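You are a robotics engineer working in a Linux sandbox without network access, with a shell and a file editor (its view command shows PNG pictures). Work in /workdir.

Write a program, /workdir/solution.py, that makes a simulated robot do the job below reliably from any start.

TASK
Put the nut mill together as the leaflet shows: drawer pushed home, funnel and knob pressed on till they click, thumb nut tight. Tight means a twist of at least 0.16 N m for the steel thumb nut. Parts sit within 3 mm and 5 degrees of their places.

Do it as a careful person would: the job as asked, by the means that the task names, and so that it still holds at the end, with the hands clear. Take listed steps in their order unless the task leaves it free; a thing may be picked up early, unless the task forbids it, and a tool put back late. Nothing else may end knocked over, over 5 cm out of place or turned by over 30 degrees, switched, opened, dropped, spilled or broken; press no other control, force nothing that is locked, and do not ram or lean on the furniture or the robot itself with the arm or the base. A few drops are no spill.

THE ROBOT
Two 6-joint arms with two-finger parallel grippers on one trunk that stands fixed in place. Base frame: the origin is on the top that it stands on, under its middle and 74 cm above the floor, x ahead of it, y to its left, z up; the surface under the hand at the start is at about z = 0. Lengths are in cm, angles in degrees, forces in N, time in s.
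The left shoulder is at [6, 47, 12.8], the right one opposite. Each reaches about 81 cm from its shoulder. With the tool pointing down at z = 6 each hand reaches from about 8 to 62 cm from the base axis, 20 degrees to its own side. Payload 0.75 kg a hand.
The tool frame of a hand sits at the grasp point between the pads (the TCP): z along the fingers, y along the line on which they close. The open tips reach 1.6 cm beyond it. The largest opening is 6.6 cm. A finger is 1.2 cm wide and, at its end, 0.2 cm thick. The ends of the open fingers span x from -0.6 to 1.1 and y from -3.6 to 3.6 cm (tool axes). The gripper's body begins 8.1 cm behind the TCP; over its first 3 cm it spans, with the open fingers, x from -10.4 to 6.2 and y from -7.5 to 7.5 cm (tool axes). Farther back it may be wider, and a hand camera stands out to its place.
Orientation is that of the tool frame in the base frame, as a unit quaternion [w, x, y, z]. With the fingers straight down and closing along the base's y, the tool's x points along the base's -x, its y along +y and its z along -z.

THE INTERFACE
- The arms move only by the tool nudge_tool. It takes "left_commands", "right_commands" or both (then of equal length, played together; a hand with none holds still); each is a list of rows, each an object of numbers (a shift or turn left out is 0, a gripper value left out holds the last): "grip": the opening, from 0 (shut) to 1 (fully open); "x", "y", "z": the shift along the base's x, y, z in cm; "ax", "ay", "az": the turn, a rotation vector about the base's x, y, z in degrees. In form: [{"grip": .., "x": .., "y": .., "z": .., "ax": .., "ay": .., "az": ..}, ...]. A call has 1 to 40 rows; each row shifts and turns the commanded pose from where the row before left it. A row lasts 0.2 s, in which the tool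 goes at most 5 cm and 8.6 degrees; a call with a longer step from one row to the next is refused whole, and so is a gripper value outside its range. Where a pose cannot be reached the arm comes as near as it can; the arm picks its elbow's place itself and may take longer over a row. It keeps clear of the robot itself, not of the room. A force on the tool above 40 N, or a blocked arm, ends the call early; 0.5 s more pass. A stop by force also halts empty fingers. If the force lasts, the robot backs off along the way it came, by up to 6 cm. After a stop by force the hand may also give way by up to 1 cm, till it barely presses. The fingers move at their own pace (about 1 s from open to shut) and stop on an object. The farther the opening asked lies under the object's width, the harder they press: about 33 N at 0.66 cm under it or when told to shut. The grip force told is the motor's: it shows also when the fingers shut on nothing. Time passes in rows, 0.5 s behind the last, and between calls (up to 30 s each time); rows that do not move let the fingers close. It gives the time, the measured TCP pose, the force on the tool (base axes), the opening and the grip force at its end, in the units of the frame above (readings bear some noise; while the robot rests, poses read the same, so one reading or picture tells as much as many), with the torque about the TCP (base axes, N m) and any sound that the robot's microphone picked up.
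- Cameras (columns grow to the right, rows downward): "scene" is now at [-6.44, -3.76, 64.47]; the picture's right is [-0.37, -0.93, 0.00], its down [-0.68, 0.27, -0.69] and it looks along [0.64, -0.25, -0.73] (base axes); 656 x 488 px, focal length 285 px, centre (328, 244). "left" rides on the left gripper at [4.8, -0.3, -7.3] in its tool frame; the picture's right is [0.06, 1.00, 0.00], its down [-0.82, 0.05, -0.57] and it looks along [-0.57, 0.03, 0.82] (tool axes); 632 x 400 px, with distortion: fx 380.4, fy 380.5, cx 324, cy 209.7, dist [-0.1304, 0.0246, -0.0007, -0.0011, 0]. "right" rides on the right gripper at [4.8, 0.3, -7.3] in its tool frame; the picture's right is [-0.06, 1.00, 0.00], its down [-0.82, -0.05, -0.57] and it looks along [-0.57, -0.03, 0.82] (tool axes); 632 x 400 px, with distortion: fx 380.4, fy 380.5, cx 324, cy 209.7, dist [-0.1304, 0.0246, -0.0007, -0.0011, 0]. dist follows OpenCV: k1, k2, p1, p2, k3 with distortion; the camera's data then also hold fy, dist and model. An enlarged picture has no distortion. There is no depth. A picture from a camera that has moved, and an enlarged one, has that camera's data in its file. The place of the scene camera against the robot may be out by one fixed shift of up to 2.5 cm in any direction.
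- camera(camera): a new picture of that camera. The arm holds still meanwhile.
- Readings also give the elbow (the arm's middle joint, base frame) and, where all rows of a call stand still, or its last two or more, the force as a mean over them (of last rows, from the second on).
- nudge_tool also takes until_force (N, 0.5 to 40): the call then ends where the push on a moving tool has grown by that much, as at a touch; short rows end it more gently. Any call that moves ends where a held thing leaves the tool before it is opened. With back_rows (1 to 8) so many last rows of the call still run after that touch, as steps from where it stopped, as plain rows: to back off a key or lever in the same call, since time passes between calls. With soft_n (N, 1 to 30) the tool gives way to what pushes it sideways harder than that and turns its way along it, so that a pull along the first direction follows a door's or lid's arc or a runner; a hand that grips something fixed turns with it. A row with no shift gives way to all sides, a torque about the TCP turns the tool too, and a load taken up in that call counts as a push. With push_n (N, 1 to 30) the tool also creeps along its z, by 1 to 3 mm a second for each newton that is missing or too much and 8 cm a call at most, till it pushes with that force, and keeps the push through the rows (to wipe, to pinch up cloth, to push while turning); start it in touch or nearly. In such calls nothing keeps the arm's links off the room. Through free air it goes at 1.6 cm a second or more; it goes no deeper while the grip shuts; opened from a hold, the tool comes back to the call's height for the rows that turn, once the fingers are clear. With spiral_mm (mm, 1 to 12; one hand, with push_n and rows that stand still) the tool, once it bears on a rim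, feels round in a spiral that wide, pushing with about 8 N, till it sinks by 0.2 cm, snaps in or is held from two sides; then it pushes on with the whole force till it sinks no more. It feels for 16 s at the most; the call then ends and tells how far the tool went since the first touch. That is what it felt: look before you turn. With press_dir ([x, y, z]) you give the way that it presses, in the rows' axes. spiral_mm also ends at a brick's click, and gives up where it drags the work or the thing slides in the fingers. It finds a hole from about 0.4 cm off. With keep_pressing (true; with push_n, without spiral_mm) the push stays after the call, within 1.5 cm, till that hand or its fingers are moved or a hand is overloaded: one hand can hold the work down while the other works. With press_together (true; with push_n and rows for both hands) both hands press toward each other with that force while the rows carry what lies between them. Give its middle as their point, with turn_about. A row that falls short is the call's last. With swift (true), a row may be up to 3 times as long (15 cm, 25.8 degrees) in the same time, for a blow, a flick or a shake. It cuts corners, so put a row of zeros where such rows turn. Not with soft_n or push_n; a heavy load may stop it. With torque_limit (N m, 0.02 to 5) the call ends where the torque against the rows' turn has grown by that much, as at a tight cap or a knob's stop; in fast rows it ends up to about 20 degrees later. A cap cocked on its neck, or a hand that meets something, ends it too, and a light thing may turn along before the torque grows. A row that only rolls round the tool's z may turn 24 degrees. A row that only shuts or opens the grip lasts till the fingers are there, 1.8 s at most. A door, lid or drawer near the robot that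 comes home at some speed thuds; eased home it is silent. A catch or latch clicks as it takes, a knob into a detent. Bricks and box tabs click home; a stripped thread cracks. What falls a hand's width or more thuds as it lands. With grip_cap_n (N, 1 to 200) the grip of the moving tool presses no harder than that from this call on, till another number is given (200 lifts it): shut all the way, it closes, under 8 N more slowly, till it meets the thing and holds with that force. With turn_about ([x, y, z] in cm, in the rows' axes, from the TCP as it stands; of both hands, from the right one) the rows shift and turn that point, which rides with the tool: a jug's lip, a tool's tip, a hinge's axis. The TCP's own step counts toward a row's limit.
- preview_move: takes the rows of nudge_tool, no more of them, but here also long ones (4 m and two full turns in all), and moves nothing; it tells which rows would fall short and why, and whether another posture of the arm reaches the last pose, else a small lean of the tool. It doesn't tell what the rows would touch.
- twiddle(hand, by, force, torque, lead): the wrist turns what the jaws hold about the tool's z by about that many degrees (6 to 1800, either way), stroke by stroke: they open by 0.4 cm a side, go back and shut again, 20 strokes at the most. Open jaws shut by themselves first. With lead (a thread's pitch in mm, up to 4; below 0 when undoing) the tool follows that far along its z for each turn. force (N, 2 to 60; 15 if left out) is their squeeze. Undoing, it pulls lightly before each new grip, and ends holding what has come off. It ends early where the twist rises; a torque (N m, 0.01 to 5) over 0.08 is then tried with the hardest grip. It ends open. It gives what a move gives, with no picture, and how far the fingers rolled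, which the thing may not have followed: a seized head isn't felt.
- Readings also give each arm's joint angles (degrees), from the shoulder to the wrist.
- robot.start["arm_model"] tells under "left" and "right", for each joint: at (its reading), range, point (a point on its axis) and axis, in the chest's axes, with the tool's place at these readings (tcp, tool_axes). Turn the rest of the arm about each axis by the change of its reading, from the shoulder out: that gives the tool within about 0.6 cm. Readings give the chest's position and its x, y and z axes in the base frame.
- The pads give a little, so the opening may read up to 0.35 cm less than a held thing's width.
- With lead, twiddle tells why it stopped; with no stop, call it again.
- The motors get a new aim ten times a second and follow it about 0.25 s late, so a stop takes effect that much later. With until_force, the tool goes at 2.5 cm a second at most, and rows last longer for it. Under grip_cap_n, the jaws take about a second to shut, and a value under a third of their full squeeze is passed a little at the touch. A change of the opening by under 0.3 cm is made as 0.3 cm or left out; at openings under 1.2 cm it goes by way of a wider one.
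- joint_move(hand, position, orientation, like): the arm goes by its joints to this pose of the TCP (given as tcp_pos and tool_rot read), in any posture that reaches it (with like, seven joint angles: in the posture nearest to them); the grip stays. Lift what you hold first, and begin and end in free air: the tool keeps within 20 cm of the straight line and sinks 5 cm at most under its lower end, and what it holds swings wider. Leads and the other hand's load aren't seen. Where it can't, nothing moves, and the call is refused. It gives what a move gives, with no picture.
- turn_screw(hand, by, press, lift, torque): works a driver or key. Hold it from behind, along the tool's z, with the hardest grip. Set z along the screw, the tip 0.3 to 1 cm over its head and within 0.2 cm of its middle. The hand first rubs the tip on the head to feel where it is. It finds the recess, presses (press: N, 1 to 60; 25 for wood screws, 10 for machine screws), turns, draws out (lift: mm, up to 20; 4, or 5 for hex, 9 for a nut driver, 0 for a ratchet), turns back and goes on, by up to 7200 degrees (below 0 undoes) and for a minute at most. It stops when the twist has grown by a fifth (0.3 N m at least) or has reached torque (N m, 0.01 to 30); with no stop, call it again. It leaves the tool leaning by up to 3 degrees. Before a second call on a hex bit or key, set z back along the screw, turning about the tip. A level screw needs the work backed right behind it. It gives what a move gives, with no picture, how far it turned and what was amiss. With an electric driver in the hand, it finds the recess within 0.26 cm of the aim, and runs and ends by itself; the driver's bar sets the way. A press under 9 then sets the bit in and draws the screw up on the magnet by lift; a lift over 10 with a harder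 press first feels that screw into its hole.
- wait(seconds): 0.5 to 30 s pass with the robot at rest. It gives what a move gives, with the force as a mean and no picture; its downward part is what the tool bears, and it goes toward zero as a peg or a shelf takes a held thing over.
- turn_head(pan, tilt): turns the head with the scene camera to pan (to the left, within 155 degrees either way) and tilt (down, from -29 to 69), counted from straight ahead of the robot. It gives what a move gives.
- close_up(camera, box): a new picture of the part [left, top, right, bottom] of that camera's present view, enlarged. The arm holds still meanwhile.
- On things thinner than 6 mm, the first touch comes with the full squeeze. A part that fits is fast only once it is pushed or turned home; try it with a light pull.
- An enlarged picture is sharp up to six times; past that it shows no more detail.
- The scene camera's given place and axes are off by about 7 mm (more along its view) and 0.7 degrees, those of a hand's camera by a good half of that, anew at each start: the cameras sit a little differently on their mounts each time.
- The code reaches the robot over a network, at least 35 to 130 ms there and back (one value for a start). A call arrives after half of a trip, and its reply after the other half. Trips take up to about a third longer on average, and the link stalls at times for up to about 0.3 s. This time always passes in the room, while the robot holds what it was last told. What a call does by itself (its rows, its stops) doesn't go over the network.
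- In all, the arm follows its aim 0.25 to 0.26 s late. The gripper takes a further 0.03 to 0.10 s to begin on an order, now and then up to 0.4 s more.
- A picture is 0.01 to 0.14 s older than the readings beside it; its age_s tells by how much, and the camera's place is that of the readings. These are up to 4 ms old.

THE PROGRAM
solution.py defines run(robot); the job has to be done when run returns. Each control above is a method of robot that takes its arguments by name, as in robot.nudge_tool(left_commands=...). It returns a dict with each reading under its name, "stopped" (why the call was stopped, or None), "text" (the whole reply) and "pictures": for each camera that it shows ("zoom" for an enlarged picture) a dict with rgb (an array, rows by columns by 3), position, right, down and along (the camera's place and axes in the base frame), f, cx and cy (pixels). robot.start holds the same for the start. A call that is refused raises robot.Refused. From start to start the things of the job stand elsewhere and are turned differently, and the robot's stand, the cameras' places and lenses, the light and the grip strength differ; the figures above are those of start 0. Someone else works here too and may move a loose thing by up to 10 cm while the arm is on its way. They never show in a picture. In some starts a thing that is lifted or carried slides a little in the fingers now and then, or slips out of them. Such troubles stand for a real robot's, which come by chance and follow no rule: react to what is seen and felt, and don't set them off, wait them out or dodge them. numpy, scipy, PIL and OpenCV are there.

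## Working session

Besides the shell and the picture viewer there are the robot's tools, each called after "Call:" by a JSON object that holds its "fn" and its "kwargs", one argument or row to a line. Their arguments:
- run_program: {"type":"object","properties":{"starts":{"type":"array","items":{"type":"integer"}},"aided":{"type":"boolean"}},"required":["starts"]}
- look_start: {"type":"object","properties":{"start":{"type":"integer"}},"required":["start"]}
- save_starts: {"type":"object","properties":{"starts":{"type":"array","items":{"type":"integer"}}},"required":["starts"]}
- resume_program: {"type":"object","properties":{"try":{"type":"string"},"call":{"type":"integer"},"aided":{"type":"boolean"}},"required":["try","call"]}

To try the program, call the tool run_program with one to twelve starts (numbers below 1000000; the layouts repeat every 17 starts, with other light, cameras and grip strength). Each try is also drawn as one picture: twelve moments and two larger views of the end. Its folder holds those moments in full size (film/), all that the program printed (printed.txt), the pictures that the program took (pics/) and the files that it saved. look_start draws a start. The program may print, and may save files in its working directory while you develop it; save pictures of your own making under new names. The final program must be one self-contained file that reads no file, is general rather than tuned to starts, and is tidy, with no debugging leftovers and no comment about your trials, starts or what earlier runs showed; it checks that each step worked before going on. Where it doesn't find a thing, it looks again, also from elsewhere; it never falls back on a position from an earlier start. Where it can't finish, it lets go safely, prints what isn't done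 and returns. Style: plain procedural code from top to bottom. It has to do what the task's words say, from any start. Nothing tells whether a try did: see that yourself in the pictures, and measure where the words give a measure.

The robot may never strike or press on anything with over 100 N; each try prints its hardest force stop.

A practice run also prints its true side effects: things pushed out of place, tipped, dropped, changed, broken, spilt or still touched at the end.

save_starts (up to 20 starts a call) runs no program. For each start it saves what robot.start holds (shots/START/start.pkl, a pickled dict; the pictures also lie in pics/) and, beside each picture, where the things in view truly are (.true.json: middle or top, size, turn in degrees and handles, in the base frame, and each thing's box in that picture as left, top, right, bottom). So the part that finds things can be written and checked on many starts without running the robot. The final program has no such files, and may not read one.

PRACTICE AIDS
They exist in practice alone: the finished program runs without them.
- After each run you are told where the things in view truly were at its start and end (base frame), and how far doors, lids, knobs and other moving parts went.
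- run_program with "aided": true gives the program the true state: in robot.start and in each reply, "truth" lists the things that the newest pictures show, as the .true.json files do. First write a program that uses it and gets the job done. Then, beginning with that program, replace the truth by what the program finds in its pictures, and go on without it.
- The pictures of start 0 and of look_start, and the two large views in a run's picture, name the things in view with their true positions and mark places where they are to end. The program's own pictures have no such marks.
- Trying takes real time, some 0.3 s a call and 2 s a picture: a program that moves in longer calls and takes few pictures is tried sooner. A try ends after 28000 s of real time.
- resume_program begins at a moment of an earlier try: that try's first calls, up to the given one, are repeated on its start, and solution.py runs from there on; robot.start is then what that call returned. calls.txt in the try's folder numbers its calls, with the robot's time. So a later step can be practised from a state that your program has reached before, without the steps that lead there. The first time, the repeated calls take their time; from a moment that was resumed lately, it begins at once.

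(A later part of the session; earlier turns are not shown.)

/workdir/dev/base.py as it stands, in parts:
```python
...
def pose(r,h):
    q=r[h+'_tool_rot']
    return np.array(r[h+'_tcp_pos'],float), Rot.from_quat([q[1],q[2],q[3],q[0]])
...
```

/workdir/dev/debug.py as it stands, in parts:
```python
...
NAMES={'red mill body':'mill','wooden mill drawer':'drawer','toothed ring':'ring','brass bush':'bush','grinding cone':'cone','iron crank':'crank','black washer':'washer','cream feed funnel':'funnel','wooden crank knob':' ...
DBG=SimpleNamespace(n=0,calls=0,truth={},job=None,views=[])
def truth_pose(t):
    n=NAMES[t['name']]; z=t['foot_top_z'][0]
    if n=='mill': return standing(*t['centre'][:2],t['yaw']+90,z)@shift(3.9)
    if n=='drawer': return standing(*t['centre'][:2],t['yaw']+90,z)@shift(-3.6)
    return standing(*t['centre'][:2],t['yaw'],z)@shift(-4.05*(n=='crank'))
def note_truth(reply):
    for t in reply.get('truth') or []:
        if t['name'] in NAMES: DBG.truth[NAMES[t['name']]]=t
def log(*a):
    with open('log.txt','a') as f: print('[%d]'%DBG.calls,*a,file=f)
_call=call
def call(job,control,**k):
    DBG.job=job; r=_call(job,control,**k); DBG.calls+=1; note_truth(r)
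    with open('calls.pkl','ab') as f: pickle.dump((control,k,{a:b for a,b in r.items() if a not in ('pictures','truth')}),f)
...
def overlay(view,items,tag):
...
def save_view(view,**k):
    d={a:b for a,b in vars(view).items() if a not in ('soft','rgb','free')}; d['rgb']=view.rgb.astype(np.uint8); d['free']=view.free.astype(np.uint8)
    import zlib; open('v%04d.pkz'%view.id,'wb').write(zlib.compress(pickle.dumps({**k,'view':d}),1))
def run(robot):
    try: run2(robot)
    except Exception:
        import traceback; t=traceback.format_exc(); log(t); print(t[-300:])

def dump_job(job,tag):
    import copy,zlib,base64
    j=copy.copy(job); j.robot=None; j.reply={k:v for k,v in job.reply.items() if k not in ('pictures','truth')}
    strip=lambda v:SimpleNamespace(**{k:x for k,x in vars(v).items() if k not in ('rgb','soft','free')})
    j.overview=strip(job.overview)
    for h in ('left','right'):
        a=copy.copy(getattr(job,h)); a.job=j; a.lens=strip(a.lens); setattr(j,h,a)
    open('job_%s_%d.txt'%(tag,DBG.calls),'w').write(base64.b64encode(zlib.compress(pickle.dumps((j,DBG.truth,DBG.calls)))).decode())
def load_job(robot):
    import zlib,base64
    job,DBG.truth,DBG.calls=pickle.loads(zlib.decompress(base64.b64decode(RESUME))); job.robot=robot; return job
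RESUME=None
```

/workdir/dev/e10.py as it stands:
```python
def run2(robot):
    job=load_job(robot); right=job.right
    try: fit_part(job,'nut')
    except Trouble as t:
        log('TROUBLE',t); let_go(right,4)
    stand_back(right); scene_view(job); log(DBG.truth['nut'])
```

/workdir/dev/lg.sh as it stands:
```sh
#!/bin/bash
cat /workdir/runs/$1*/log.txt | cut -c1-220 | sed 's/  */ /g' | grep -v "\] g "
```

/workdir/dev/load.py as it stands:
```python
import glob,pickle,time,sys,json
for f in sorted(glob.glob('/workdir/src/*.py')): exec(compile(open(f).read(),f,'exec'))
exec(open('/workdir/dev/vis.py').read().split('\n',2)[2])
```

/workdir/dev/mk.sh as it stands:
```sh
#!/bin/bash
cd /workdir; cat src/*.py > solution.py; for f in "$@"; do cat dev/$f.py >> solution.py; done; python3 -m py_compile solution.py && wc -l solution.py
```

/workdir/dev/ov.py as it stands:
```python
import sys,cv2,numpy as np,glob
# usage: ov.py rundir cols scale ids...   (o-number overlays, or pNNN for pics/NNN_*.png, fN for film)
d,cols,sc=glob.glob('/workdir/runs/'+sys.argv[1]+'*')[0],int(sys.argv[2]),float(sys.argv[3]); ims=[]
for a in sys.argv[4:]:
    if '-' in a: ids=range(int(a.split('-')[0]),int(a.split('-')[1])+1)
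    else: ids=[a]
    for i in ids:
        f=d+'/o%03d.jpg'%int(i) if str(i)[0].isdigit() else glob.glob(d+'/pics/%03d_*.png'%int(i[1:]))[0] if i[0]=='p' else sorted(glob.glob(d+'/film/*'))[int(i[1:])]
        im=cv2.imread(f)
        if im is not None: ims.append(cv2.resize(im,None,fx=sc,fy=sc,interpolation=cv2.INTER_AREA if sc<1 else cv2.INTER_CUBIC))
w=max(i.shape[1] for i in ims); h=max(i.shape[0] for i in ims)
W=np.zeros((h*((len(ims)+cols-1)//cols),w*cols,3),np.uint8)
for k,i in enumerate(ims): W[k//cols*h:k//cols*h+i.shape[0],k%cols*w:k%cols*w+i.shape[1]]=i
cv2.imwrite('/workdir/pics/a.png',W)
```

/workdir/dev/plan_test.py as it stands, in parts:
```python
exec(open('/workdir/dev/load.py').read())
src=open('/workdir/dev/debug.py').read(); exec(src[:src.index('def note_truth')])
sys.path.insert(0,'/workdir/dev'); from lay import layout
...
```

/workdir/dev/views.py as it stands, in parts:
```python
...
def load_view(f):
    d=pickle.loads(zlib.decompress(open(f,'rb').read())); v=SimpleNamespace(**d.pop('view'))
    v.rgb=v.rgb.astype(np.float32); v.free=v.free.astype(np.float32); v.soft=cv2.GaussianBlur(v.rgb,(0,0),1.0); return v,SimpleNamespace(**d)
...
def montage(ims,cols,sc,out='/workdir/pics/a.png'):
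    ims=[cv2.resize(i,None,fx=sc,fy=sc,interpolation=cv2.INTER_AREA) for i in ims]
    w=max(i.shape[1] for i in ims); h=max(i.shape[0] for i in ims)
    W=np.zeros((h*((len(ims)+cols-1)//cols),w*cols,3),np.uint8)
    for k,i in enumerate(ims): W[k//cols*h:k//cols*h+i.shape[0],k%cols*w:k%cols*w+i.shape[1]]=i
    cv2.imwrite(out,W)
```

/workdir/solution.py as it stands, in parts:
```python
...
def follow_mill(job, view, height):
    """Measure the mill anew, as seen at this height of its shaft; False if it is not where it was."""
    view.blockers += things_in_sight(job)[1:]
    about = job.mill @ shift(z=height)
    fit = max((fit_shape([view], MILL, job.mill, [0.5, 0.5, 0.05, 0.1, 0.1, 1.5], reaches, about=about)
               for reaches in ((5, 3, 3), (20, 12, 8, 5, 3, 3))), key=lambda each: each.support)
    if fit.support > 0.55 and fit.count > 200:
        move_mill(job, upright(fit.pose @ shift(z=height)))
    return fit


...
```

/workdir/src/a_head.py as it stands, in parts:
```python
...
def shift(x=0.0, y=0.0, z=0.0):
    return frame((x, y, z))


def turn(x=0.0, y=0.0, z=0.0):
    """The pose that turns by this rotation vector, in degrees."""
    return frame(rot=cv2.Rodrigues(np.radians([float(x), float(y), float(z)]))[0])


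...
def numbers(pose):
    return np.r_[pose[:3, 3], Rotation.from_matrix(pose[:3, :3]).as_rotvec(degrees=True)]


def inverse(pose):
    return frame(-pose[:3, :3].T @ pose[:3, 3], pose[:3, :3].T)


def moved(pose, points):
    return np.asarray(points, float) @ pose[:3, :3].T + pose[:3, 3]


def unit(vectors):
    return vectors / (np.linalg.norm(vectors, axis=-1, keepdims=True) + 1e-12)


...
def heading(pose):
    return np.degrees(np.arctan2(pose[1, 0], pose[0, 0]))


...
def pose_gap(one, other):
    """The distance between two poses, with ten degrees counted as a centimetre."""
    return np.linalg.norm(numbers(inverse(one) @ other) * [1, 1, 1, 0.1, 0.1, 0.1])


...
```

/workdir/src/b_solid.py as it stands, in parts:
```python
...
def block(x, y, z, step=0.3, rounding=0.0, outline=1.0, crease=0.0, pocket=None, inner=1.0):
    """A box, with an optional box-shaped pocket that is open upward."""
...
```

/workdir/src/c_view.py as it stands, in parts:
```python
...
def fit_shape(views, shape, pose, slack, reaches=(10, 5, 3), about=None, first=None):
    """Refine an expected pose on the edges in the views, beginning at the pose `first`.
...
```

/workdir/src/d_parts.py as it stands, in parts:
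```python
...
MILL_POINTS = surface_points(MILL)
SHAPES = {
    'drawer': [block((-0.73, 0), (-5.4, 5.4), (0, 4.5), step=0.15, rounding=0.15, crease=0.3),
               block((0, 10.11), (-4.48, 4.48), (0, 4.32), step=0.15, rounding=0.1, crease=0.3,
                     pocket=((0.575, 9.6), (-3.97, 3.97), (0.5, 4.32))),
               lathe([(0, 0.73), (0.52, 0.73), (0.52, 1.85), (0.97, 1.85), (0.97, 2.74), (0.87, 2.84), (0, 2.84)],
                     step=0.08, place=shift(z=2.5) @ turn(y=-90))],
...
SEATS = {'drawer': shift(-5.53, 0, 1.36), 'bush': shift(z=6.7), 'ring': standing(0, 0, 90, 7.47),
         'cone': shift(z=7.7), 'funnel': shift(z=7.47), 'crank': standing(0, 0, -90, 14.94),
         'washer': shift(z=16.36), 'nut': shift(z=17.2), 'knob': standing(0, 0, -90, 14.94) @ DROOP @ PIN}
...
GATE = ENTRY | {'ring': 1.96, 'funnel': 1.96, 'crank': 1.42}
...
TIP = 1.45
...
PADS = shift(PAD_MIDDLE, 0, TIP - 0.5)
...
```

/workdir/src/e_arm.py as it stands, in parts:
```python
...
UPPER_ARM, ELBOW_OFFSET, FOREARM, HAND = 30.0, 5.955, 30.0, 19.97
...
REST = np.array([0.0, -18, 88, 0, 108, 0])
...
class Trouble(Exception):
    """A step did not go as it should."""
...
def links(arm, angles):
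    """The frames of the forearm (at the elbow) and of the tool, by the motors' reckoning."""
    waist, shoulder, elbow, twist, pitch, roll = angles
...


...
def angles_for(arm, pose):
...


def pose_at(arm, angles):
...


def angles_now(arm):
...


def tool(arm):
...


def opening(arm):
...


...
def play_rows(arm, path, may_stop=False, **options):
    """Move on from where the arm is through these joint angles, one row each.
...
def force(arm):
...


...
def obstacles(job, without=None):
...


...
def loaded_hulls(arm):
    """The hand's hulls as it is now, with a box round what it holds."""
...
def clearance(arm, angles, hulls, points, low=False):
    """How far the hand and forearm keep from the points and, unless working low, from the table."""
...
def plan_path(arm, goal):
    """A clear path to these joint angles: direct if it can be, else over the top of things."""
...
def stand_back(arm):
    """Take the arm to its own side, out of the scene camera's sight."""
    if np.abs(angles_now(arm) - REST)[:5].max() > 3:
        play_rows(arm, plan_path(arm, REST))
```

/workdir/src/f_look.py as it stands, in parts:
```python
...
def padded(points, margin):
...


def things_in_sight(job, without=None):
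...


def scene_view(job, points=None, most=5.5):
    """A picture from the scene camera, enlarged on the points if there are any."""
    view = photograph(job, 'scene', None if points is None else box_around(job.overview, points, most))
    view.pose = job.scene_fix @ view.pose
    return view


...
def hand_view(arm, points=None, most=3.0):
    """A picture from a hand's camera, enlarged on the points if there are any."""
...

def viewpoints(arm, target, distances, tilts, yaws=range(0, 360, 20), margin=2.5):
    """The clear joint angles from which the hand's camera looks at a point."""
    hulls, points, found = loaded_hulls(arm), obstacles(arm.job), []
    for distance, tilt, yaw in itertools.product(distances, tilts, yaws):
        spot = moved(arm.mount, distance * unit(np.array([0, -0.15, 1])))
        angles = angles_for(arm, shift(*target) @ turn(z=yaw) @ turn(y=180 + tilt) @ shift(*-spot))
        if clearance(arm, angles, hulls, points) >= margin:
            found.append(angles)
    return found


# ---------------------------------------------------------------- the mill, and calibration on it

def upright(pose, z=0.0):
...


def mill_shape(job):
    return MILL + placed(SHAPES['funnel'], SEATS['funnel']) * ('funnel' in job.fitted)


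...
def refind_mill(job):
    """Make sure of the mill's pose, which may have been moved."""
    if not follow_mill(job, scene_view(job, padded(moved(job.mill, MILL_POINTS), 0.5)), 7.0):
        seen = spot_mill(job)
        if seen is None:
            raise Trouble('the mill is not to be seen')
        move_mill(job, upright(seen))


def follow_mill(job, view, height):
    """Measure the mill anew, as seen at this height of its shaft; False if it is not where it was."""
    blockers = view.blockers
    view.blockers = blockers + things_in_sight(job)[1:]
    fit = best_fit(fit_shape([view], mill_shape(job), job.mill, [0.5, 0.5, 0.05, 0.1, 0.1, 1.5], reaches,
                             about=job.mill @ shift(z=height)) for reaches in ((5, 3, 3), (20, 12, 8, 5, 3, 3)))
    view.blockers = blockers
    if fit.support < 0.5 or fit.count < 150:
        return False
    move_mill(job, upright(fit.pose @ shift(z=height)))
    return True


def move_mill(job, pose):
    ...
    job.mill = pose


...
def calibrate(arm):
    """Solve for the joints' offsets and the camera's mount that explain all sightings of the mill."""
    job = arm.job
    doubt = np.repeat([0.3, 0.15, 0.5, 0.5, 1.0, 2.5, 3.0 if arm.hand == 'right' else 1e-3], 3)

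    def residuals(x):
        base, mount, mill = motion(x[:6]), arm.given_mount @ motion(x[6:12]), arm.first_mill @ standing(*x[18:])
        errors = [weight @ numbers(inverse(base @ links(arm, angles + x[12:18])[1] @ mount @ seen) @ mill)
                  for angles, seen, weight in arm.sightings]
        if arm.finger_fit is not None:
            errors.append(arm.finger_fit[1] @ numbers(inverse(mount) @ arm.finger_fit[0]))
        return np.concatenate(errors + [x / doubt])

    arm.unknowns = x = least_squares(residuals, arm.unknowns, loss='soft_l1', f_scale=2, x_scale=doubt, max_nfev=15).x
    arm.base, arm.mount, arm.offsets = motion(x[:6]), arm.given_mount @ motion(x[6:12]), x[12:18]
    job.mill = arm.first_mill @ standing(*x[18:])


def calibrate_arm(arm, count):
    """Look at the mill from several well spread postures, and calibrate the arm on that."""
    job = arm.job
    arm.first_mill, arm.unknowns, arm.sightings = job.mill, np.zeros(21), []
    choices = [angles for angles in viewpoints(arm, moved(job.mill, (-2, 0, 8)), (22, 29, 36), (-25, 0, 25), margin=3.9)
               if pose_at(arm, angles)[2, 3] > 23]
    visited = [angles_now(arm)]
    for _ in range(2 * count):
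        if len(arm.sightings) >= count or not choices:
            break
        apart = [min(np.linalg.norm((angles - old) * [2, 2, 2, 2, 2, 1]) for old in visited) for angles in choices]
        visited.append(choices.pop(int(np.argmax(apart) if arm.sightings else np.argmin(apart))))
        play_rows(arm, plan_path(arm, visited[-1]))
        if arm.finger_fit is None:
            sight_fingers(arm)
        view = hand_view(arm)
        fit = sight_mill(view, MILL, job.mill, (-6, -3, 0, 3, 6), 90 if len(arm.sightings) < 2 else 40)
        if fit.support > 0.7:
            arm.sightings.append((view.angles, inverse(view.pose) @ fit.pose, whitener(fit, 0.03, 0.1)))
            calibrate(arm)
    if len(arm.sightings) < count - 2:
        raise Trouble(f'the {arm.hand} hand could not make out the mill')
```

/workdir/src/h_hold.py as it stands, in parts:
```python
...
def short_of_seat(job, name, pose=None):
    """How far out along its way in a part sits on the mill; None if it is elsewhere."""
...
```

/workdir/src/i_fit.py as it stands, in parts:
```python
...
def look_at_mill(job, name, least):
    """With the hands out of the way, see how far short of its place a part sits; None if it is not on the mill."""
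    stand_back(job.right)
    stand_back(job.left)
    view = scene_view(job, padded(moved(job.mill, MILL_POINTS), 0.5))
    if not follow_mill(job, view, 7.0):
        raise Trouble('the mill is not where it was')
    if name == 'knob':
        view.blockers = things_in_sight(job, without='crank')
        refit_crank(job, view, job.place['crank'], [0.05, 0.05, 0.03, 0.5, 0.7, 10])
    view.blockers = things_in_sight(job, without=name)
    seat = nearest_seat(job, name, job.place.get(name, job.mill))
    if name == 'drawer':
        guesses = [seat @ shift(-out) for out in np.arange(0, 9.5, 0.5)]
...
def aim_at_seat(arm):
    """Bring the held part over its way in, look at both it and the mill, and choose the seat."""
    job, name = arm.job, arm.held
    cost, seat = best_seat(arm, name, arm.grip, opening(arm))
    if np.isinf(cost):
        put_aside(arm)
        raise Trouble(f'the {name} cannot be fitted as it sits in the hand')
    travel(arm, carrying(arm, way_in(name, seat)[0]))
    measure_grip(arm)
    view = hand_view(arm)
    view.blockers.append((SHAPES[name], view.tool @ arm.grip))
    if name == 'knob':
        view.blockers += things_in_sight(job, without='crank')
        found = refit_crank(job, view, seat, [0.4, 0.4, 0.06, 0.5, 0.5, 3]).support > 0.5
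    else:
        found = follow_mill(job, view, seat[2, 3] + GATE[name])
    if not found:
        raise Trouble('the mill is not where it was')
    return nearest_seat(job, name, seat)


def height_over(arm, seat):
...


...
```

```bash
cd /workdir; python3 - <<'E'
def sub(f,a,b):
    s=open(f).read(); assert s.count(a)==1,(f,a,s.count(a)); open(f,'w').write(s.replace(a,b))
f='dev/debug.py'
sub(f,'''        if t['name'] in NAMES: DBG.truth[NAMES[t['name']]]=t
''','''        if t['name'] in NAMES:
            n=NAMES[t['name']]; o=DBG.truth.get(n); j=DBG.job
            if o and j and np.linalg.norm(np.subtract(o['centre'],t['centre']))>.45 and n not in (j.left.held,j.right.held) and not (n in j.place and np.linalg.norm(j.place[n][:3,3]-truth_pose(t)[:3,3])<1.5):
                log('MOVED',n,o['centre'],t['centre'],'tilt',t['tilt'])
            DBG.truth[n]=t
''')
sub(f,'''def run(robot):
    try: run2(robot)
''','''run2=run
def print(*a,file=None):
    import builtins
    if file is None: log('PRINT',*a)
    else: builtins.print(*a,file=file)
def run(robot):
    try: note_truth(robot.start); run2(robot)
''')
sub(f,"log(t); print(t[-300:])","log(t); import builtins; builtins.print(t[-300:])")
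E
cat > dev/hooks.py <<'E'
def wrap_fn(name,after=None,before=None):
    f=globals()[name]
    def g(*a,**k):
        if before: before(*a,**k)
        r=f(*a,**k)
        if after: after(r,*a,**k)
        return r
    globals()[name]=g
def f2(v): return ' '.join('%.2f'%x for x in np.ravel(v))
def rel(name):
    t=DBG.truth.get(name)
    if t is None: return None
    m=truth_pose(DBG.truth['mill']); return f2(numbers(inverse(upright(SEATS[name],SEATS[name][2,3]))@inverse(m)@truth_pose(t))[[0,1,2,5]]),t['tilt']
def _near(f,view,name,pose,radius):
    if f.pose is None: return log('fit_near',name,'none')
    log('fit_near',name,round(f.support,2),f.count,f2(numbers(inverse(pose)@f.pose)[[0,1,2,5]]),'o',overlay(view,[(SHAPES[name],f.pose)],name)); save_view(view,name=name,pose=pose,kind='near')
wrap_fn('fit_near',_near)
def _grip0(arm): DBG.grip=arm.grip
def _grip(f,arm):
    v=DBG.views[-1]; P=PADS
    log('grip',arm.held,'w',opening(arm),round(f.support,2),f.count,f2(numbers(inverse(P)@inverse(v.tool)@f.pose@inverse(DBG.grip)@P)),'o',overlay(v,[(SHAPES[arm.held],f.pose)],'grip '+arm.held)); save_view(v,name=arm.held,grip=DBG.grip,kind='grip',w=opening(arm))
wrap_fn('measure_grip',_grip,_grip0)
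def _glide(r,arm,goal,*a,**k):
    if DBG.verbose: log('  g',f2(moved(tool(arm),(0,0,TIP))-moved(goal,(0,0,TIP))),'z %.2f'%moved(tool(arm),(0,0,TIP))[2],'F',' '.join('%.0f'%x for x in force(arm)),'w',opening(arm))
def _adv(r,arm,goal,way,step,**k): log(' advance',r,DBG.calls-DBG.a0,f2((tool(arm)-goal)[:3,3]),'F',f2(force(arm)),'part z %.2f'%(tool(arm)@arm.grip)[2,3] if arm.held else '')
def _adv0(*a,**k): DBG.a0=DBG.calls
wrap_fn('advance',_adv,_adv0)
def _fm0(job,view,h): DBG.m0=job.mill
def _fm(ok,job,view,h):
    b=view.blockers; view.blockers=b+things_in_sight(job)[1:]; f=fit_shape([view],mill_shape(job),job.mill,[.01,.01,.01,0,0,.01],(3,))
    log('mill',view.camera,ok,round(f.support,2),f.count,f2(numbers(inverse(DBG.m0)@job.mill)[[0,1,5]]),'o',overlay(view,[(mill_shape(job),job.mill)],'mill')); view.blockers=b
    if not ok: save_view(view,name='mill',pose=job.mill,kind='mill',place=dict(job.place),fitted=list(job.fitted))
wrap_fn('follow_mill',_fm,_fm0)
DBG.verbose=False
wrap_fn('glide',_glide)
def _s0(*a,**k): DBG.s0=DBG.calls
def _settle(r,arm,goal,point=(0,0,TIP),**k): log(' settle',r,DBG.calls-DBG.s0,f2(moved(tool(arm),point)-moved(goal,point)))
wrap_fn('settle',_settle,_s0)
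def _v(x):
    def f(*a,**k): DBG.verbose=x
    return f
for n in ('lead_on','press_on','lead_drawer_in'): wrap_fn(n,_v(False),_v(True))
wrap_fn('take',None,lambda arm,name,g:log('take',arm.hand,name,'cost',g.cost,np.round(angles_for(arm,arm.job.place[name]@g.pose))))
wrap_fn('plan_relay',lambda r,job,name:log('relay',name,r[0].hand,f2(r[2][:2,3]),round(heading(r[2]))))
def _rw(r,arm,angle,step,**k):
    if step!=22: log(' roll',r,round(angles_now(arm)[5]),arm.job.reply['right_moment'][2],f2(moved(inverse(arm.job.mill),tool(arm)[:3,3])),'F',f2(force(arm)),opening(arm))
wrap_fn('roll_wrist',_rw)
wrap_fn('peck',lambda r,arm,line:log('peck',arm.held,r,'%.2f'%height_over(arm,line)))
def _rc(f,job,view,about,slack):
    log('crank',view.camera,round(f.support,2),f.count,f2(numbers(inverse(job.mill@SEATS['crank'])@f.pose)),'o',overlay(view,[(SHAPES['crank'],f.pose)],'crank'))
wrap_fn('refit_crank',_rc)
def _lm(r,job,name,least):
    v=DBG.views[-1]; p=job.place.get(name,job.mill@SEATS[name]); f=fit_shape([v],SHAPES[name],p,[.01,.01,.01,0,0,.01],(3,)); save_view(v,name=name,pose=p,kind='seat',mill=job.mill,place=dict(job.place))
    log('SEAT',name,r if r is None else round(r,2),'sup',round(f.support,2),f2(numbers(inverse(job.mill@SEATS[name])@p)),'true',rel(name),'o',overlay(v,[(SHAPES[name],p)],name))
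wrap_fn('look_at_mill',_lm)
DBG.t0=_time.time()
def _m0(job,name): dump_job(job,name); log('=====',name,'t',job.reply['time'],round(_time.time()-DBG.t0))
wrap_fn('mount',None,_m0)
wrap_fn('calibrate_arm',lambda r,arm,count:log('cal',arm.hand,len(arm.sightings),f2(arm.unknowns)))
_assemble=assemble
def assemble(job):
    if not RESUME: return _assemble(job)
    global get_ready,mount
    old=load_job(job.robot); vars(job).update(vars(old)); job.left.job=job.right.job=job; job.reply={**job.reply,**job.robot.start}
    get_ready=lambda job:None; m=mount
    mount=lambda job,name: None if name in job.fitted else m(job,name)
    _assemble(job)
E
cat > dev/e11.py <<'E'
def from_truth(job):
    fix=job.mill@inverse(truth_pose(DBG.truth['mill']))
    for n in SHAPES:
        if n in DBG.truth and n not in job.fitted and n not in (job.left.held,job.right.held):
            t=DBG.truth[n]
            if n in job.place and short_of_seat(job,n) is not None: continue
            if t['tilt']>10 or t['foot_top_z'][0]>1.6: raise SystemExit(log('ODD',n,t))
            job.place[n]=fix@truth_pose(t)
    foot=min([t['centre'][0]-9.65 for t in job.robot.start['truth'] if t['name']=='leaflet']+[51.9])
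    job.clutter=np.array([(foot+s*.73,y,s) for s in np.arange(0,26,1.5) for y in np.arange(-42,6,1.5)]+[(6+10*np.cos(a),sy+10*np.sin(a),z) for a in np.arange(0,6.28,.15) for sy in (-47,47) for z in (2,7,12)]+[(29.5+4.7*np.cos(a),23+4.7*np.sin(a),2) for a in np.arange(0,6.28,.2)])
def survey(job):
    v=scene_view(job); from_truth(job)
    if not job.right.sightings: job.place={}; return
    if job.left.sightings: return
    k=dict(mill=job.mill,place=dict(job.place),name='')
    save_view(v,kind='over',**k)
    for x0,x1,y0,y1 in [(0,56,-58,26)]+[(x,x+28,y,y+30) for x in (0,26) for y in (-56,-31,-6)]:
        v=scene_view(job,np.array([(x,y,z) for x in (x0,x1) for y in (y0,y1) for z in (0,3)])); save_view(v,kind='tile',**k)
def search(job,name):
    from_truth(job)
    if name not in job.place:
        for d in (0,1):
            c=viewpoints(job.right,moved(job.mill,(10,0,0)),(25,),(-25,-10,0,10))
            play_rows(job.right,plan_path(job.right,c[-d])); hand_view(job.right); from_truth(job)
            if name in job.place: return
        raise Trouble('not found')
E
sed -i 's/    except Exception:/    except BaseException:/' dev/debug.py
dev/mk.sh debug hooks e11
```

```text
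1889 solution.py
```

Call:
{"fn": "run_program", "kwargs": {
  "starts": [0],
  "aided": true
}}

```text
start 0: the program ran to its end; ended at 162 s after 98 calls; force stops 0; side effects: mill drawer is still touched; picture: runs/023_start0/film.png
truly, at the start (base frame, cm): red mill body middle [33.6, -17.5, 9.2], turned -94.0 degrees; wooden mill drawer middle [28.9, 3.1, 2.3], turned -100.0 degrees; toothed ring middle [47.5, 10.5, 1.5], turned -2.0 degrees; brass bush middle [32.3, 13.6, 0.5], turned -131.0 degrees; grinding cone middle [37.2, 14.9, 4.3], turned -84.0 degrees; iron crank middle [25.3, -36.6, 1.1], turned -56.0 degrees; black washer middle [43.5, -4.6, 0.4], turned -29.0 degrees; cream feed funnel middle [40.2, -34.2, 3.2], turned 100.0 degrees; wooden crank knob middle [39.2, -48.7, 1.6], turned 163.0 degrees; steel thumb nut middle [19.1, -26.2, 0.8], turned -89.0 degrees; green hopper lid middle [29.5, 23.0, 1.6], turned 90.0 degrees; leaflet middle [61.5, -15.9, 13.3], turned -89.0 degrees; hopper middle [44.5, 33.0, 3.9], turned 90.0 degrees; green portion slide middle [29.5, 35.3, 1.6], turned 0.0 degrees; steel spout middle [38.7, 42.7, 2.0], turned 90.0 degrees; long sleeve middle [46.0, 46.5, 5.6], turned 90.0 degrees
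truly, at the end (base frame, cm): red mill body middle [33.6, -17.5, 9.2], turned -94.0 degrees; wooden mill drawer middle [22.9, -16.6, 28.7], turned -94.0 degrees; toothed ring middle [47.5, 10.5, 1.5], turned -2.0 degrees; brass bush middle [32.3, 13.6, 0.5], turned -131.0 degrees; grinding cone middle [37.2, 14.9, 4.3], turned -84.0 degrees; iron crank middle [25.3, -36.6, 1.1], turned -56.0 degrees; black washer middle [43.5, -4.6, 0.4], turned -29.0 degrees; cream feed funnel middle [40.2, -34.2, 3.2], turned 100.0 degrees; wooden crank knob middle [39.2, -48.7, 1.6], turned 163.0 degrees; steel thumb nut middle [19.1, -26.2, 0.8], turned -89.0 degrees; long sleeve middle [46.0, 46.5, 5.6], turned 90.0 degrees; steel spout middle [38.7, 42.7, 2.0], turned 90.0 degrees; filler base middle [27.5, 55.5, 8.7], turned -90.0 degrees; green portion slide middle [29.5, 35.3, 1.6], turned 0.0 degrees; hopper middle [44.5, 33.0, 3.9], turned 90.0 degrees; long sleeve middle [46.0, 64.5, 5.6], turned 90.0 degrees
```

```bash
cd /workdir; dev/lg.sh 023 | head -50
```

```text
[36] cal right 9 0.01 0.01 -0.35 -0.11 -0.02 0.00 -0.30 -0.08 -0.47 -0.28 -0.14 0.02 0.01 -0.01 -0.24 -2.46 -1.56 1.48 -0.83 -0.83 -0.13
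[58] cal left 4 1.79 -0.18 -0.01 -0.06 0.17 -0.12 0.12 0.15 -0.31 0.32 -0.00 0.01 0.54 -0.22 0.26 -2.41 1.04 0.70 -0.00 0.00 0.00
[59] ===== drawer t 101.6 64
[59] take right drawer cost 0.0 [ 67. 39. 68. 3. 75. -14.]
[61] fit_near drawer 0.83 676 -0.03 0.17 -0.08 -0.42 o 1
[67] settle True 4 -0.05 0.01 -0.06
[70] advance True 3 0.05 0.11 0.04 F -0.10 2.20 3.80 
[74] settle False 4 -0.00 -0.07 -0.31
[77] grip drawer w 1.21 0.78 420 -0.01 -0.13 -0.05 -0.58 0.04 -0.16 o 2
[79] grip drawer w 1.21 0.78 420 0.03 -0.02 0.05 0.51 -0.80 0.07 o 3
[80] mill right False 0.12 24 0.00 0.00 0.00 o 4
[80] PRINT Trying again: the mill is not where it was.
[82] PRINT Trying again: the right arm has no clear way.
[84] PRINT Trying again: the right arm has no clear way.
[86] PRINT Trying again: the right arm has no clear way.
[88] PRINT Trying again: the right arm has no clear way.
[90] PRINT Trying again: the right arm has no clear way.
[92] PRINT Trying again: the right arm has no clear way.
[94] PRINT Trying again: the right arm has no clear way.
[96] PRINT The right hand is not clear: the right arm has no clear way.
[98] PRINT Not done: the drawer could not be put in its place; not fitted: drawer, bush, ring, cone, funnel, crank, washer, nut, knob.
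```

```bash
cd /workdir; grep -h "cal" runs/01[5-8]*/log.txt | cut -c1-250 | sed 's/  */ /g'; python3 dev/ov.py 023 4 0.5 $(ls runs/023_start0/pics | grep left.png | sed 's/_.*//;s/^0*/p/' | tail -12)
```

```text
[28] cal [ 0.009 0.008 -0.393 -0.083 -0.062 0.002 -0.304 -0.077 -0.464 -0.289 -0.124 0.012 0.017 0.001 -0.314 -2.493 -1.481 1.506 -0.839 -0.877 -0.124]
[199] Traceback (most recent call last):
[29] cal [ 0.009 0.007 -0.438 -0.167 -0.053 0.002 -0.304 -0.078 -0.466 -0.32 -0.141 0.014 0.014 -0.034 -0.267 -2.426 -1.581 1.52 -0.872 -0.807 -0.164]
[92] Traceback (most recent call last):
[29] cal [ 0.01 0.007 -0.359 -0.132 -0.115 0.002 -0.301 -0.07 -0.479 -0.274 -0.16 0.012 0.007 0.041 -0.15 -2.371 -1.63 1.462 -0.904 -0.807 -0.085]Traceback (most recent call last):
  File "/workdir/dev/ov.py", line 8, in <module>
    f=d+'/o%03d.jpg'%int(i) if str(i)[0].isdigit() else glob.glob(d+'/pics/%03d_*.png'%int(i[1:]))[0] if i[0]=='p' else sorted(glob.glob(d+'/film/*'))[int(i[1:])]
                                                                                       ~~~^^^^^^^
ValueError: invalid literal for int() with base 10: ''
```

View /workdir/pics/a.png

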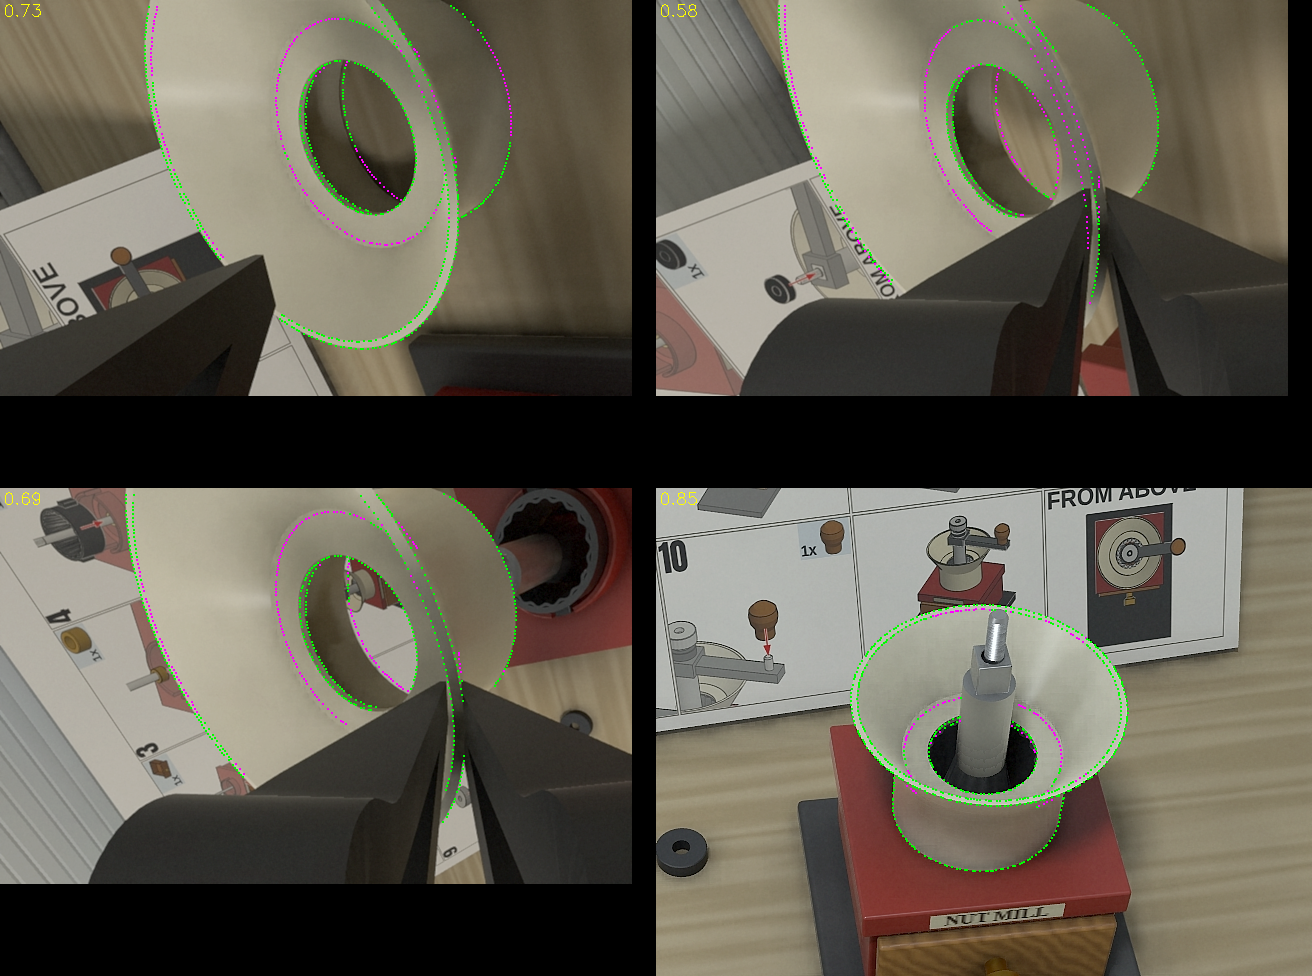

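```bash
cd /workdir; cat > dev/t3.py <<'E'
exec(open('/workdir/dev/views.py').read())
import base64
def ld(f): return pickle.loads(zlib.decompress(base64.b64decode(open(glob.glob(f)[0]).read())))[0]
for f in ('runs/018_start0/job_ring*','runs/023_start0/job_drawer*'):
    j=ld(f); a=j.left; print(a.unknowns, numbers(j.mill))
    for ang,seen,w in a.sightings: print(np.round(ang), numbers(inverse(pose_at(a,ang)@a.mount@seen)@j.mill))
for m in (j.mill,shift(0,-8)@j.mill):
    j.mill=m; j.reply['left_gripper_width']=6.6
    for d,t in (((22,29,36),(-25,0,25)),((29,36,44),(-40,-20,0,20,40))):
        c=[x for x in viewpoints(a,moved(j.mill,(-2,0,8)),d,t,margin=3.9) if pose_at(a,x)[2,3]>23]; print(len(c),np.round(np.min(c,0)) if c else '',np.round(np.max(c,0)) if c else '')
E
python3 dev/t3.py
```

```text
[ 1.56 -0.21 -0.05 -0.06  0.16 -0.11  0.14  0.15 -0.31  0.31 -0.12  0.    0.68 -0.24  0.23 -2.33  1.1   0.65 -0.    0.    0.  ] [ 38.38 -18.38   0.     0.     0.    -4.56]
[-56.  18.  66. -11.  75.  24.] [ 0.01 -0.06 -0.06 -0.01  0.1  -0.04]
[-81.  26.  51.  17.  85. -39.] [-0.05 -0.02  0.04 -0.1   0.14 -0.17]
[-46.  39.  30. -21.  98.  48.] [-0.02 -0.    0.01  0.03  0.01 -0.13]
[-70.  16.  67.   5.  73. -10.] [ 0.03  0.04 -0.01 -0.03  0.04 -0.05]
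[ 1.79 -0.18 -0.01 -0.06  0.17 -0.12  0.12  0.15 -0.31  0.32 -0.    0.01  0.54 -0.22  0.26 -2.41  1.04  0.7  -0.    0.    0.  ] [ 38.46 -18.42   0.     0.     0.    -4.63]
[-56.  18.  65. -11.  75.  25.] [ 0.   -0.07 -0.07 -0.03  0.11  0.03]
[-81.  27.  51.  17.  85. -39.] [-0.03  0.    0.04 -0.03  0.05 -0.06]
[-46.  38.  32. -21.  97.  48.] [ 0.   -0.01  0.    0.01 -0.   -0.14]
[-69.  16.  67.   4.  73.  -9.] [ 0.    0.03  0.01 -0.03  0.1  -0.16]
4 [-83.  14.  44. -17.  71. -43.] [-49.  30.  69.  19.  89.  48.]
9 [-105.  -15.   41.  -36.   43.  -80.] [-32.  38. 114.  43.  94.  76.]
2 [-75.  35.  35.  -4.  84. -14.] [-64.  35.  36.   9.  84.  15.]
4 [-98.   0.  71. -34.  44. -66.] [-40.  20.  98.  38.  70.  66.]
```

```bash
cd /workdir; python3 - <<'E'
def sub(f,a,b):
    s=open(f).read(); assert s.count(a)==1,(f,a,s.count(a)); open(f,'w').write(s.replace(a,b))
f='src/f_look.py'
s=open(f).read()
a=s.index("def viewpoints("); b=s.index("# ---------------------------------------------------------------- the mill, and calibration")
s=s[:a]+'''def viewpoints(arm, target, distances, tilts, leans, margin):
    """The clear joint angles from which the hand's camera looks at a point, leaning away from the shoulder."""
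    hulls, points, found = loaded_hulls(arm), obstacles(arm.job), []
    across = unit(np.cross(target - arm.shoulder, (0, 0, 1)))
    for distance, tilt, outward, yaw in itertools.product(distances, tilts, leans, range(0, 360, 20)):
        spot = moved(arm.mount, distance * unit(np.array([0, -0.15, 1])))
        pose = shift(*target) @ turn(*outward * across) @ turn(z=yaw) @ turn(y=180 + tilt) @ shift(*-spot)
        if clearance(arm, angles_for(arm, pose), hulls, points) >= margin:
            found.append(angles_for(arm, pose))
    return found


'''+s[b:]
open(f,'w').write(s)
sub(f,"""    choices = [angles for angles in viewpoints(arm, moved(job.mill, (-2, 0, 8)), (22, 29, 36), (-25, 0, 25), margin=3.9)
""","""    leans = (0,) if arm is job.right else (0, 15, 30)
    choices = [angles for angles in viewpoints(arm, moved(job.mill, (-2, 0, 8)), (22, 29, 36), (-25, 0, 25), leans, 3.9)
""")
sub(f,"""    doubt = np.repeat([0.3, 0.15, 0.5, 0.5, 1.0, 2.5, 3.0 if arm.hand == 'right' else 1e-3], 3)
""","""    base_doubt, mill_doubt = ([0.3, 0.3, 0.3], [3.0] * 3) if arm is job.right else ([2.0, 0.3, 0.3], [1e-3] * 3)
    doubt = np.r_[base_doubt, np.repeat([0.15, 0.5, 0.5, 1.0, 2.5], 3), mill_doubt]
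""")
sub(f,"""    if fit.support < 0.5 or fit.count < 150:
        return False
    move_mill(job, upright(fit.pose @ shift(z=height)))
    return True
""","""    if fit.support > 0.55 and fit.count > 200:
        move_mill(job, upright(fit.pose @ shift(z=height)))
    return fit.support > 0.45 or fit.count < 100
""")
sub(f,'''def scene_view(''','''def arm_blockers(arm):
    """Boxes round an arm and what it holds, for telling what they hide from the scene camera."""
    angles = angles_now(arm) + arm.offsets
    forearm, pose = (arm.base @ each for each in links(arm, angles))
    upper = arm.base @ shift(*arm.shoulder) @ turn(z=angles[0]) @ turn(y=angles[1])
    hand = [block(*((hull[:, i].min(), hull[:, i + 1].max()) for i in (0, 2)), hull[:, 4], step=99)
            for hull in loaded_hulls(arm)]
    return [(hand, pose), ([block((-4, 4), (-5, 5), (-4, FOREARM + 3), step=99)], forearm),
            ([block((-4, 9), (-5.5, 5.5), (-4, UPPER_ARM + 3), step=99)], upper)]


def scene_view(''')
sub(f,"""    view.pose = job.scene_fix @ view.pose
""","""    view.pose = job.scene_fix @ view.pose
    view.blockers = arm_blockers(job.left) + arm_blockers(job.right)
""")
f='src/e_arm.py'
sub(f,"""    if np.abs(angles_now(arm) - REST)[:5].max() > 3:
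        play_rows(arm, plan_path(arm, REST))""","""    hulls, points = loaded_hulls(arm), obstacles(arm.job)
    inward = -np.sign(arm.shoulder[1])
    rests = [REST + (inward * waist, 0, 0, 0, 0, roll) for waist in (0, 12) for roll in (0, 90, -90)]
    rest = max(rests, key=lambda angles: clearance(arm, angles, hulls, points))
    if np.abs(angles_now(arm) - rest)[:5].max() > 3:
        play_rows(arm, plan_path(arm, rest))""")
f='src/i_fit.py'
sub(f,"""    else:
        found = follow_mill(job, view, seat[2, 3] + GATE[name])
""","""    elif name == 'drawer':
        mill = job.mill
        found = follow_mill(job, mill_view(job), 3.0)
        move_mill(job, job.mill if pose_gap(mill, job.mill) > 0.15 else mill)
    else:
        found = follow_mill(job, view, seat[2, 3] + GATE[name])
""")
sub(f,"    view = scene_view(job, padded(moved(job.mill, MILL_POINTS), 0.5))\n","    view = mill_view(job)\n")
sub('src/f_look.py',"follow_mill(job, scene_view(job, padded(moved(job.mill, MILL_POINTS), 0.5)), 7.0)","follow_mill(job, mill_view(job), 7.0)")
sub('src/f_look.py',"def mill_shape(job):","def mill_view(job):\n    return scene_view(job, padded(moved(job.mill, MILL_POINTS), 0.5))\n\n\ndef mill_shape(job):")
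sub('dev/e11.py',"(25,),(-25,-10,0,10))","(25,),(-25,-10,0,10),(0,),2.5)")
E
cat > dev/t4.py <<'E'
exec(open('/workdir/dev/views.py').read())
ims=[]
for f in sorted(glob.glob('/workdir/runs/023_start0/v*.pkz')):
    v,d=load_view(f)
    if d.kind in('over','tile'): ims.append(v.rgb[...,::-1].astype(np.uint8)); print(f,v.focal/285)
montage([ims[i] for i in (0,1,5,6)],2,1)
E
python3 dev/t4.py
```

```text
/workdir/runs/023_start0/v0040.pkz [1. 1.]
/workdir/runs/023_start0/v0041.pkz [1.61 1.61]
/workdir/runs/023_start0/v0042.pkz [3.59 3.59]
/workdir/runs/023_start0/v0043.pkz [3.34 3.34]
/workdir/runs/023_start0/v0044.pkz [3.08 3.08]
/workdir/runs/023_start0/v0045.pkz [4.59 4.59]
/workdir/runs/023_start0/v0046.pkz [4.62 4.62]
/workdir/runs/023_start0/v0047.pkz [4.34 4.34]
```

View /workdir/pics/a.png

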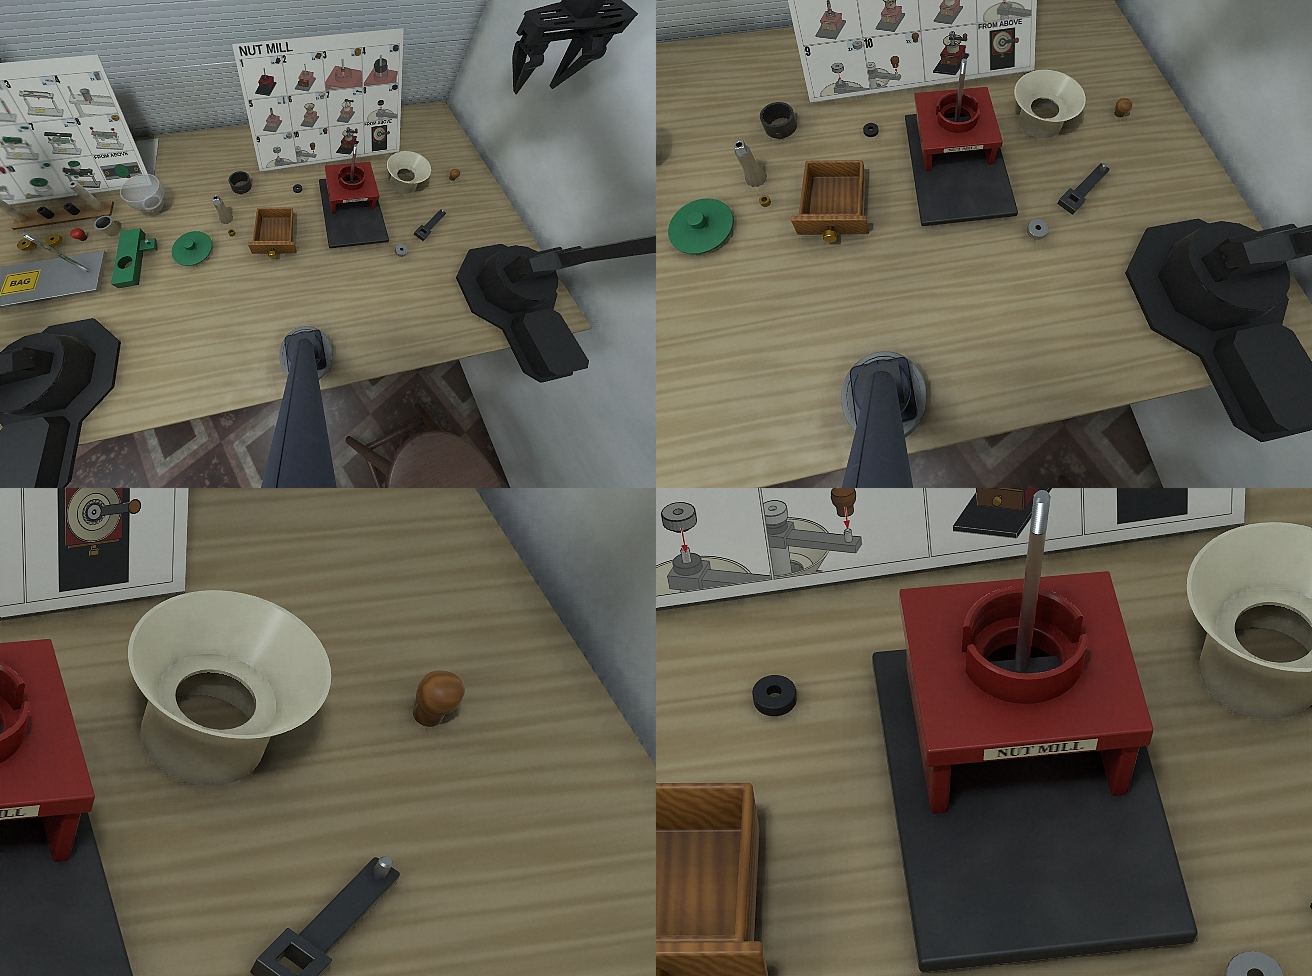

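```bash
cd /workdir; sed -i "s/view.blockers = things_in_sight(job, without='crank')\n        refit//" src/i_fit.py; dev/mk.sh debug hooks e11
```

```text
1915 solution.py
```

Call:
{"fn": "run_program", "kwargs": {
  "starts": [0],
  "aided": true
}}

```text
start 0: the program ran to its end; ended at 831 s after 537 calls; force stops 0; side effects: none; picture: runs/024_start0/film.png
truly, at the start (base frame, cm): red mill body middle [33.6, -17.5, 9.2], turned -94.0 degrees; wooden mill drawer middle [28.9, 3.1, 2.3], turned -100.0 degrees; toothed ring middle [47.5, 10.5, 1.5], turned -2.0 degrees; brass bush middle [32.3, 13.6, 0.5], turned -131.0 degrees; grinding cone middle [37.2, 14.9, 4.3], turned -84.0 degrees; iron crank middle [25.3, -36.6, 1.1], turned -56.0 degrees; black washer middle [43.5, -4.6, 0.4], turned -29.0 degrees; cream feed funnel middle [40.2, -34.2, 3.2], turned 100.0 degrees; wooden crank knob middle [39.2, -48.7, 1.6], turned 163.0 degrees; steel thumb nut middle [19.1, -26.2, 0.8], turned -89.0 degrees; green hopper lid middle [29.5, 23.0, 1.6], turned 90.0 degrees; leaflet middle [61.5, -15.9, 13.3], turned -89.0 degrees; hopper middle [44.5, 33.0, 3.9], turned 90.0 degrees; green portion slide middle [29.5, 35.3, 1.6], turned 0.0 degrees; steel spout middle [38.7, 42.7, 2.0], turned 90.0 degrees; long sleeve middle [46.0, 46.5, 5.6], turned 90.0 degrees
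truly, at the end (base frame, cm): red mill body middle [33.6, -17.5, 9.2], turned -94.0 degrees; wooden mill drawer middle [35.4, -17.8, 3.7], turned -93.0 degrees; toothed ring middle [37.5, -17.8, 9.0], turned -94.0 degrees; grinding cone middle [37.5, -17.8, 12.0], turned -5.0 degrees; iron crank middle [37.1, -21.9, 15.8], turned -95.0 degrees; black washer middle [37.5, -17.8, 16.8], turned -4.0 degrees; cream feed funnel middle [37.5, -17.8, 10.7], turned 92.0 degrees; wooden crank knob middle [39.2, -48.7, 1.6], turned 163.0 degrees; steel thumb nut middle [37.5, -17.8, 18.8], turned -88.0 degrees; long sleeve middle [46.0, 46.5, 5.6], turned 90.0 degrees; steel spout middle [38.7, 42.7, 2.0], turned 90.0 degrees; filler base middle [27.5, 55.5, 8.7], turned -90.0 degrees; green portion slide middle [29.5, 35.3, 1.6], turned 0.0 degrees; hopper middle [44.5, 33.0, 3.9], turned 90.0 degrees; long sleeve middle [46.0, 64.5, 5.6], turned 90.0 degrees; peg board middle [46.0, 55.5, 1.5], turned -90.0 degrees
ht(job, without=name)
                    ~~~~~~~~~~~~~~~^^^^^^^^^^^^^^^^^^^
  File "solution.py", line 869, in things_in_sight
    return [(MILL, job.mill)] + [(SHAPES[name], pose) for name, pose in job.place.items() if name != without]
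                                  ~~~~~~^^^^^^
KeyError: None
```

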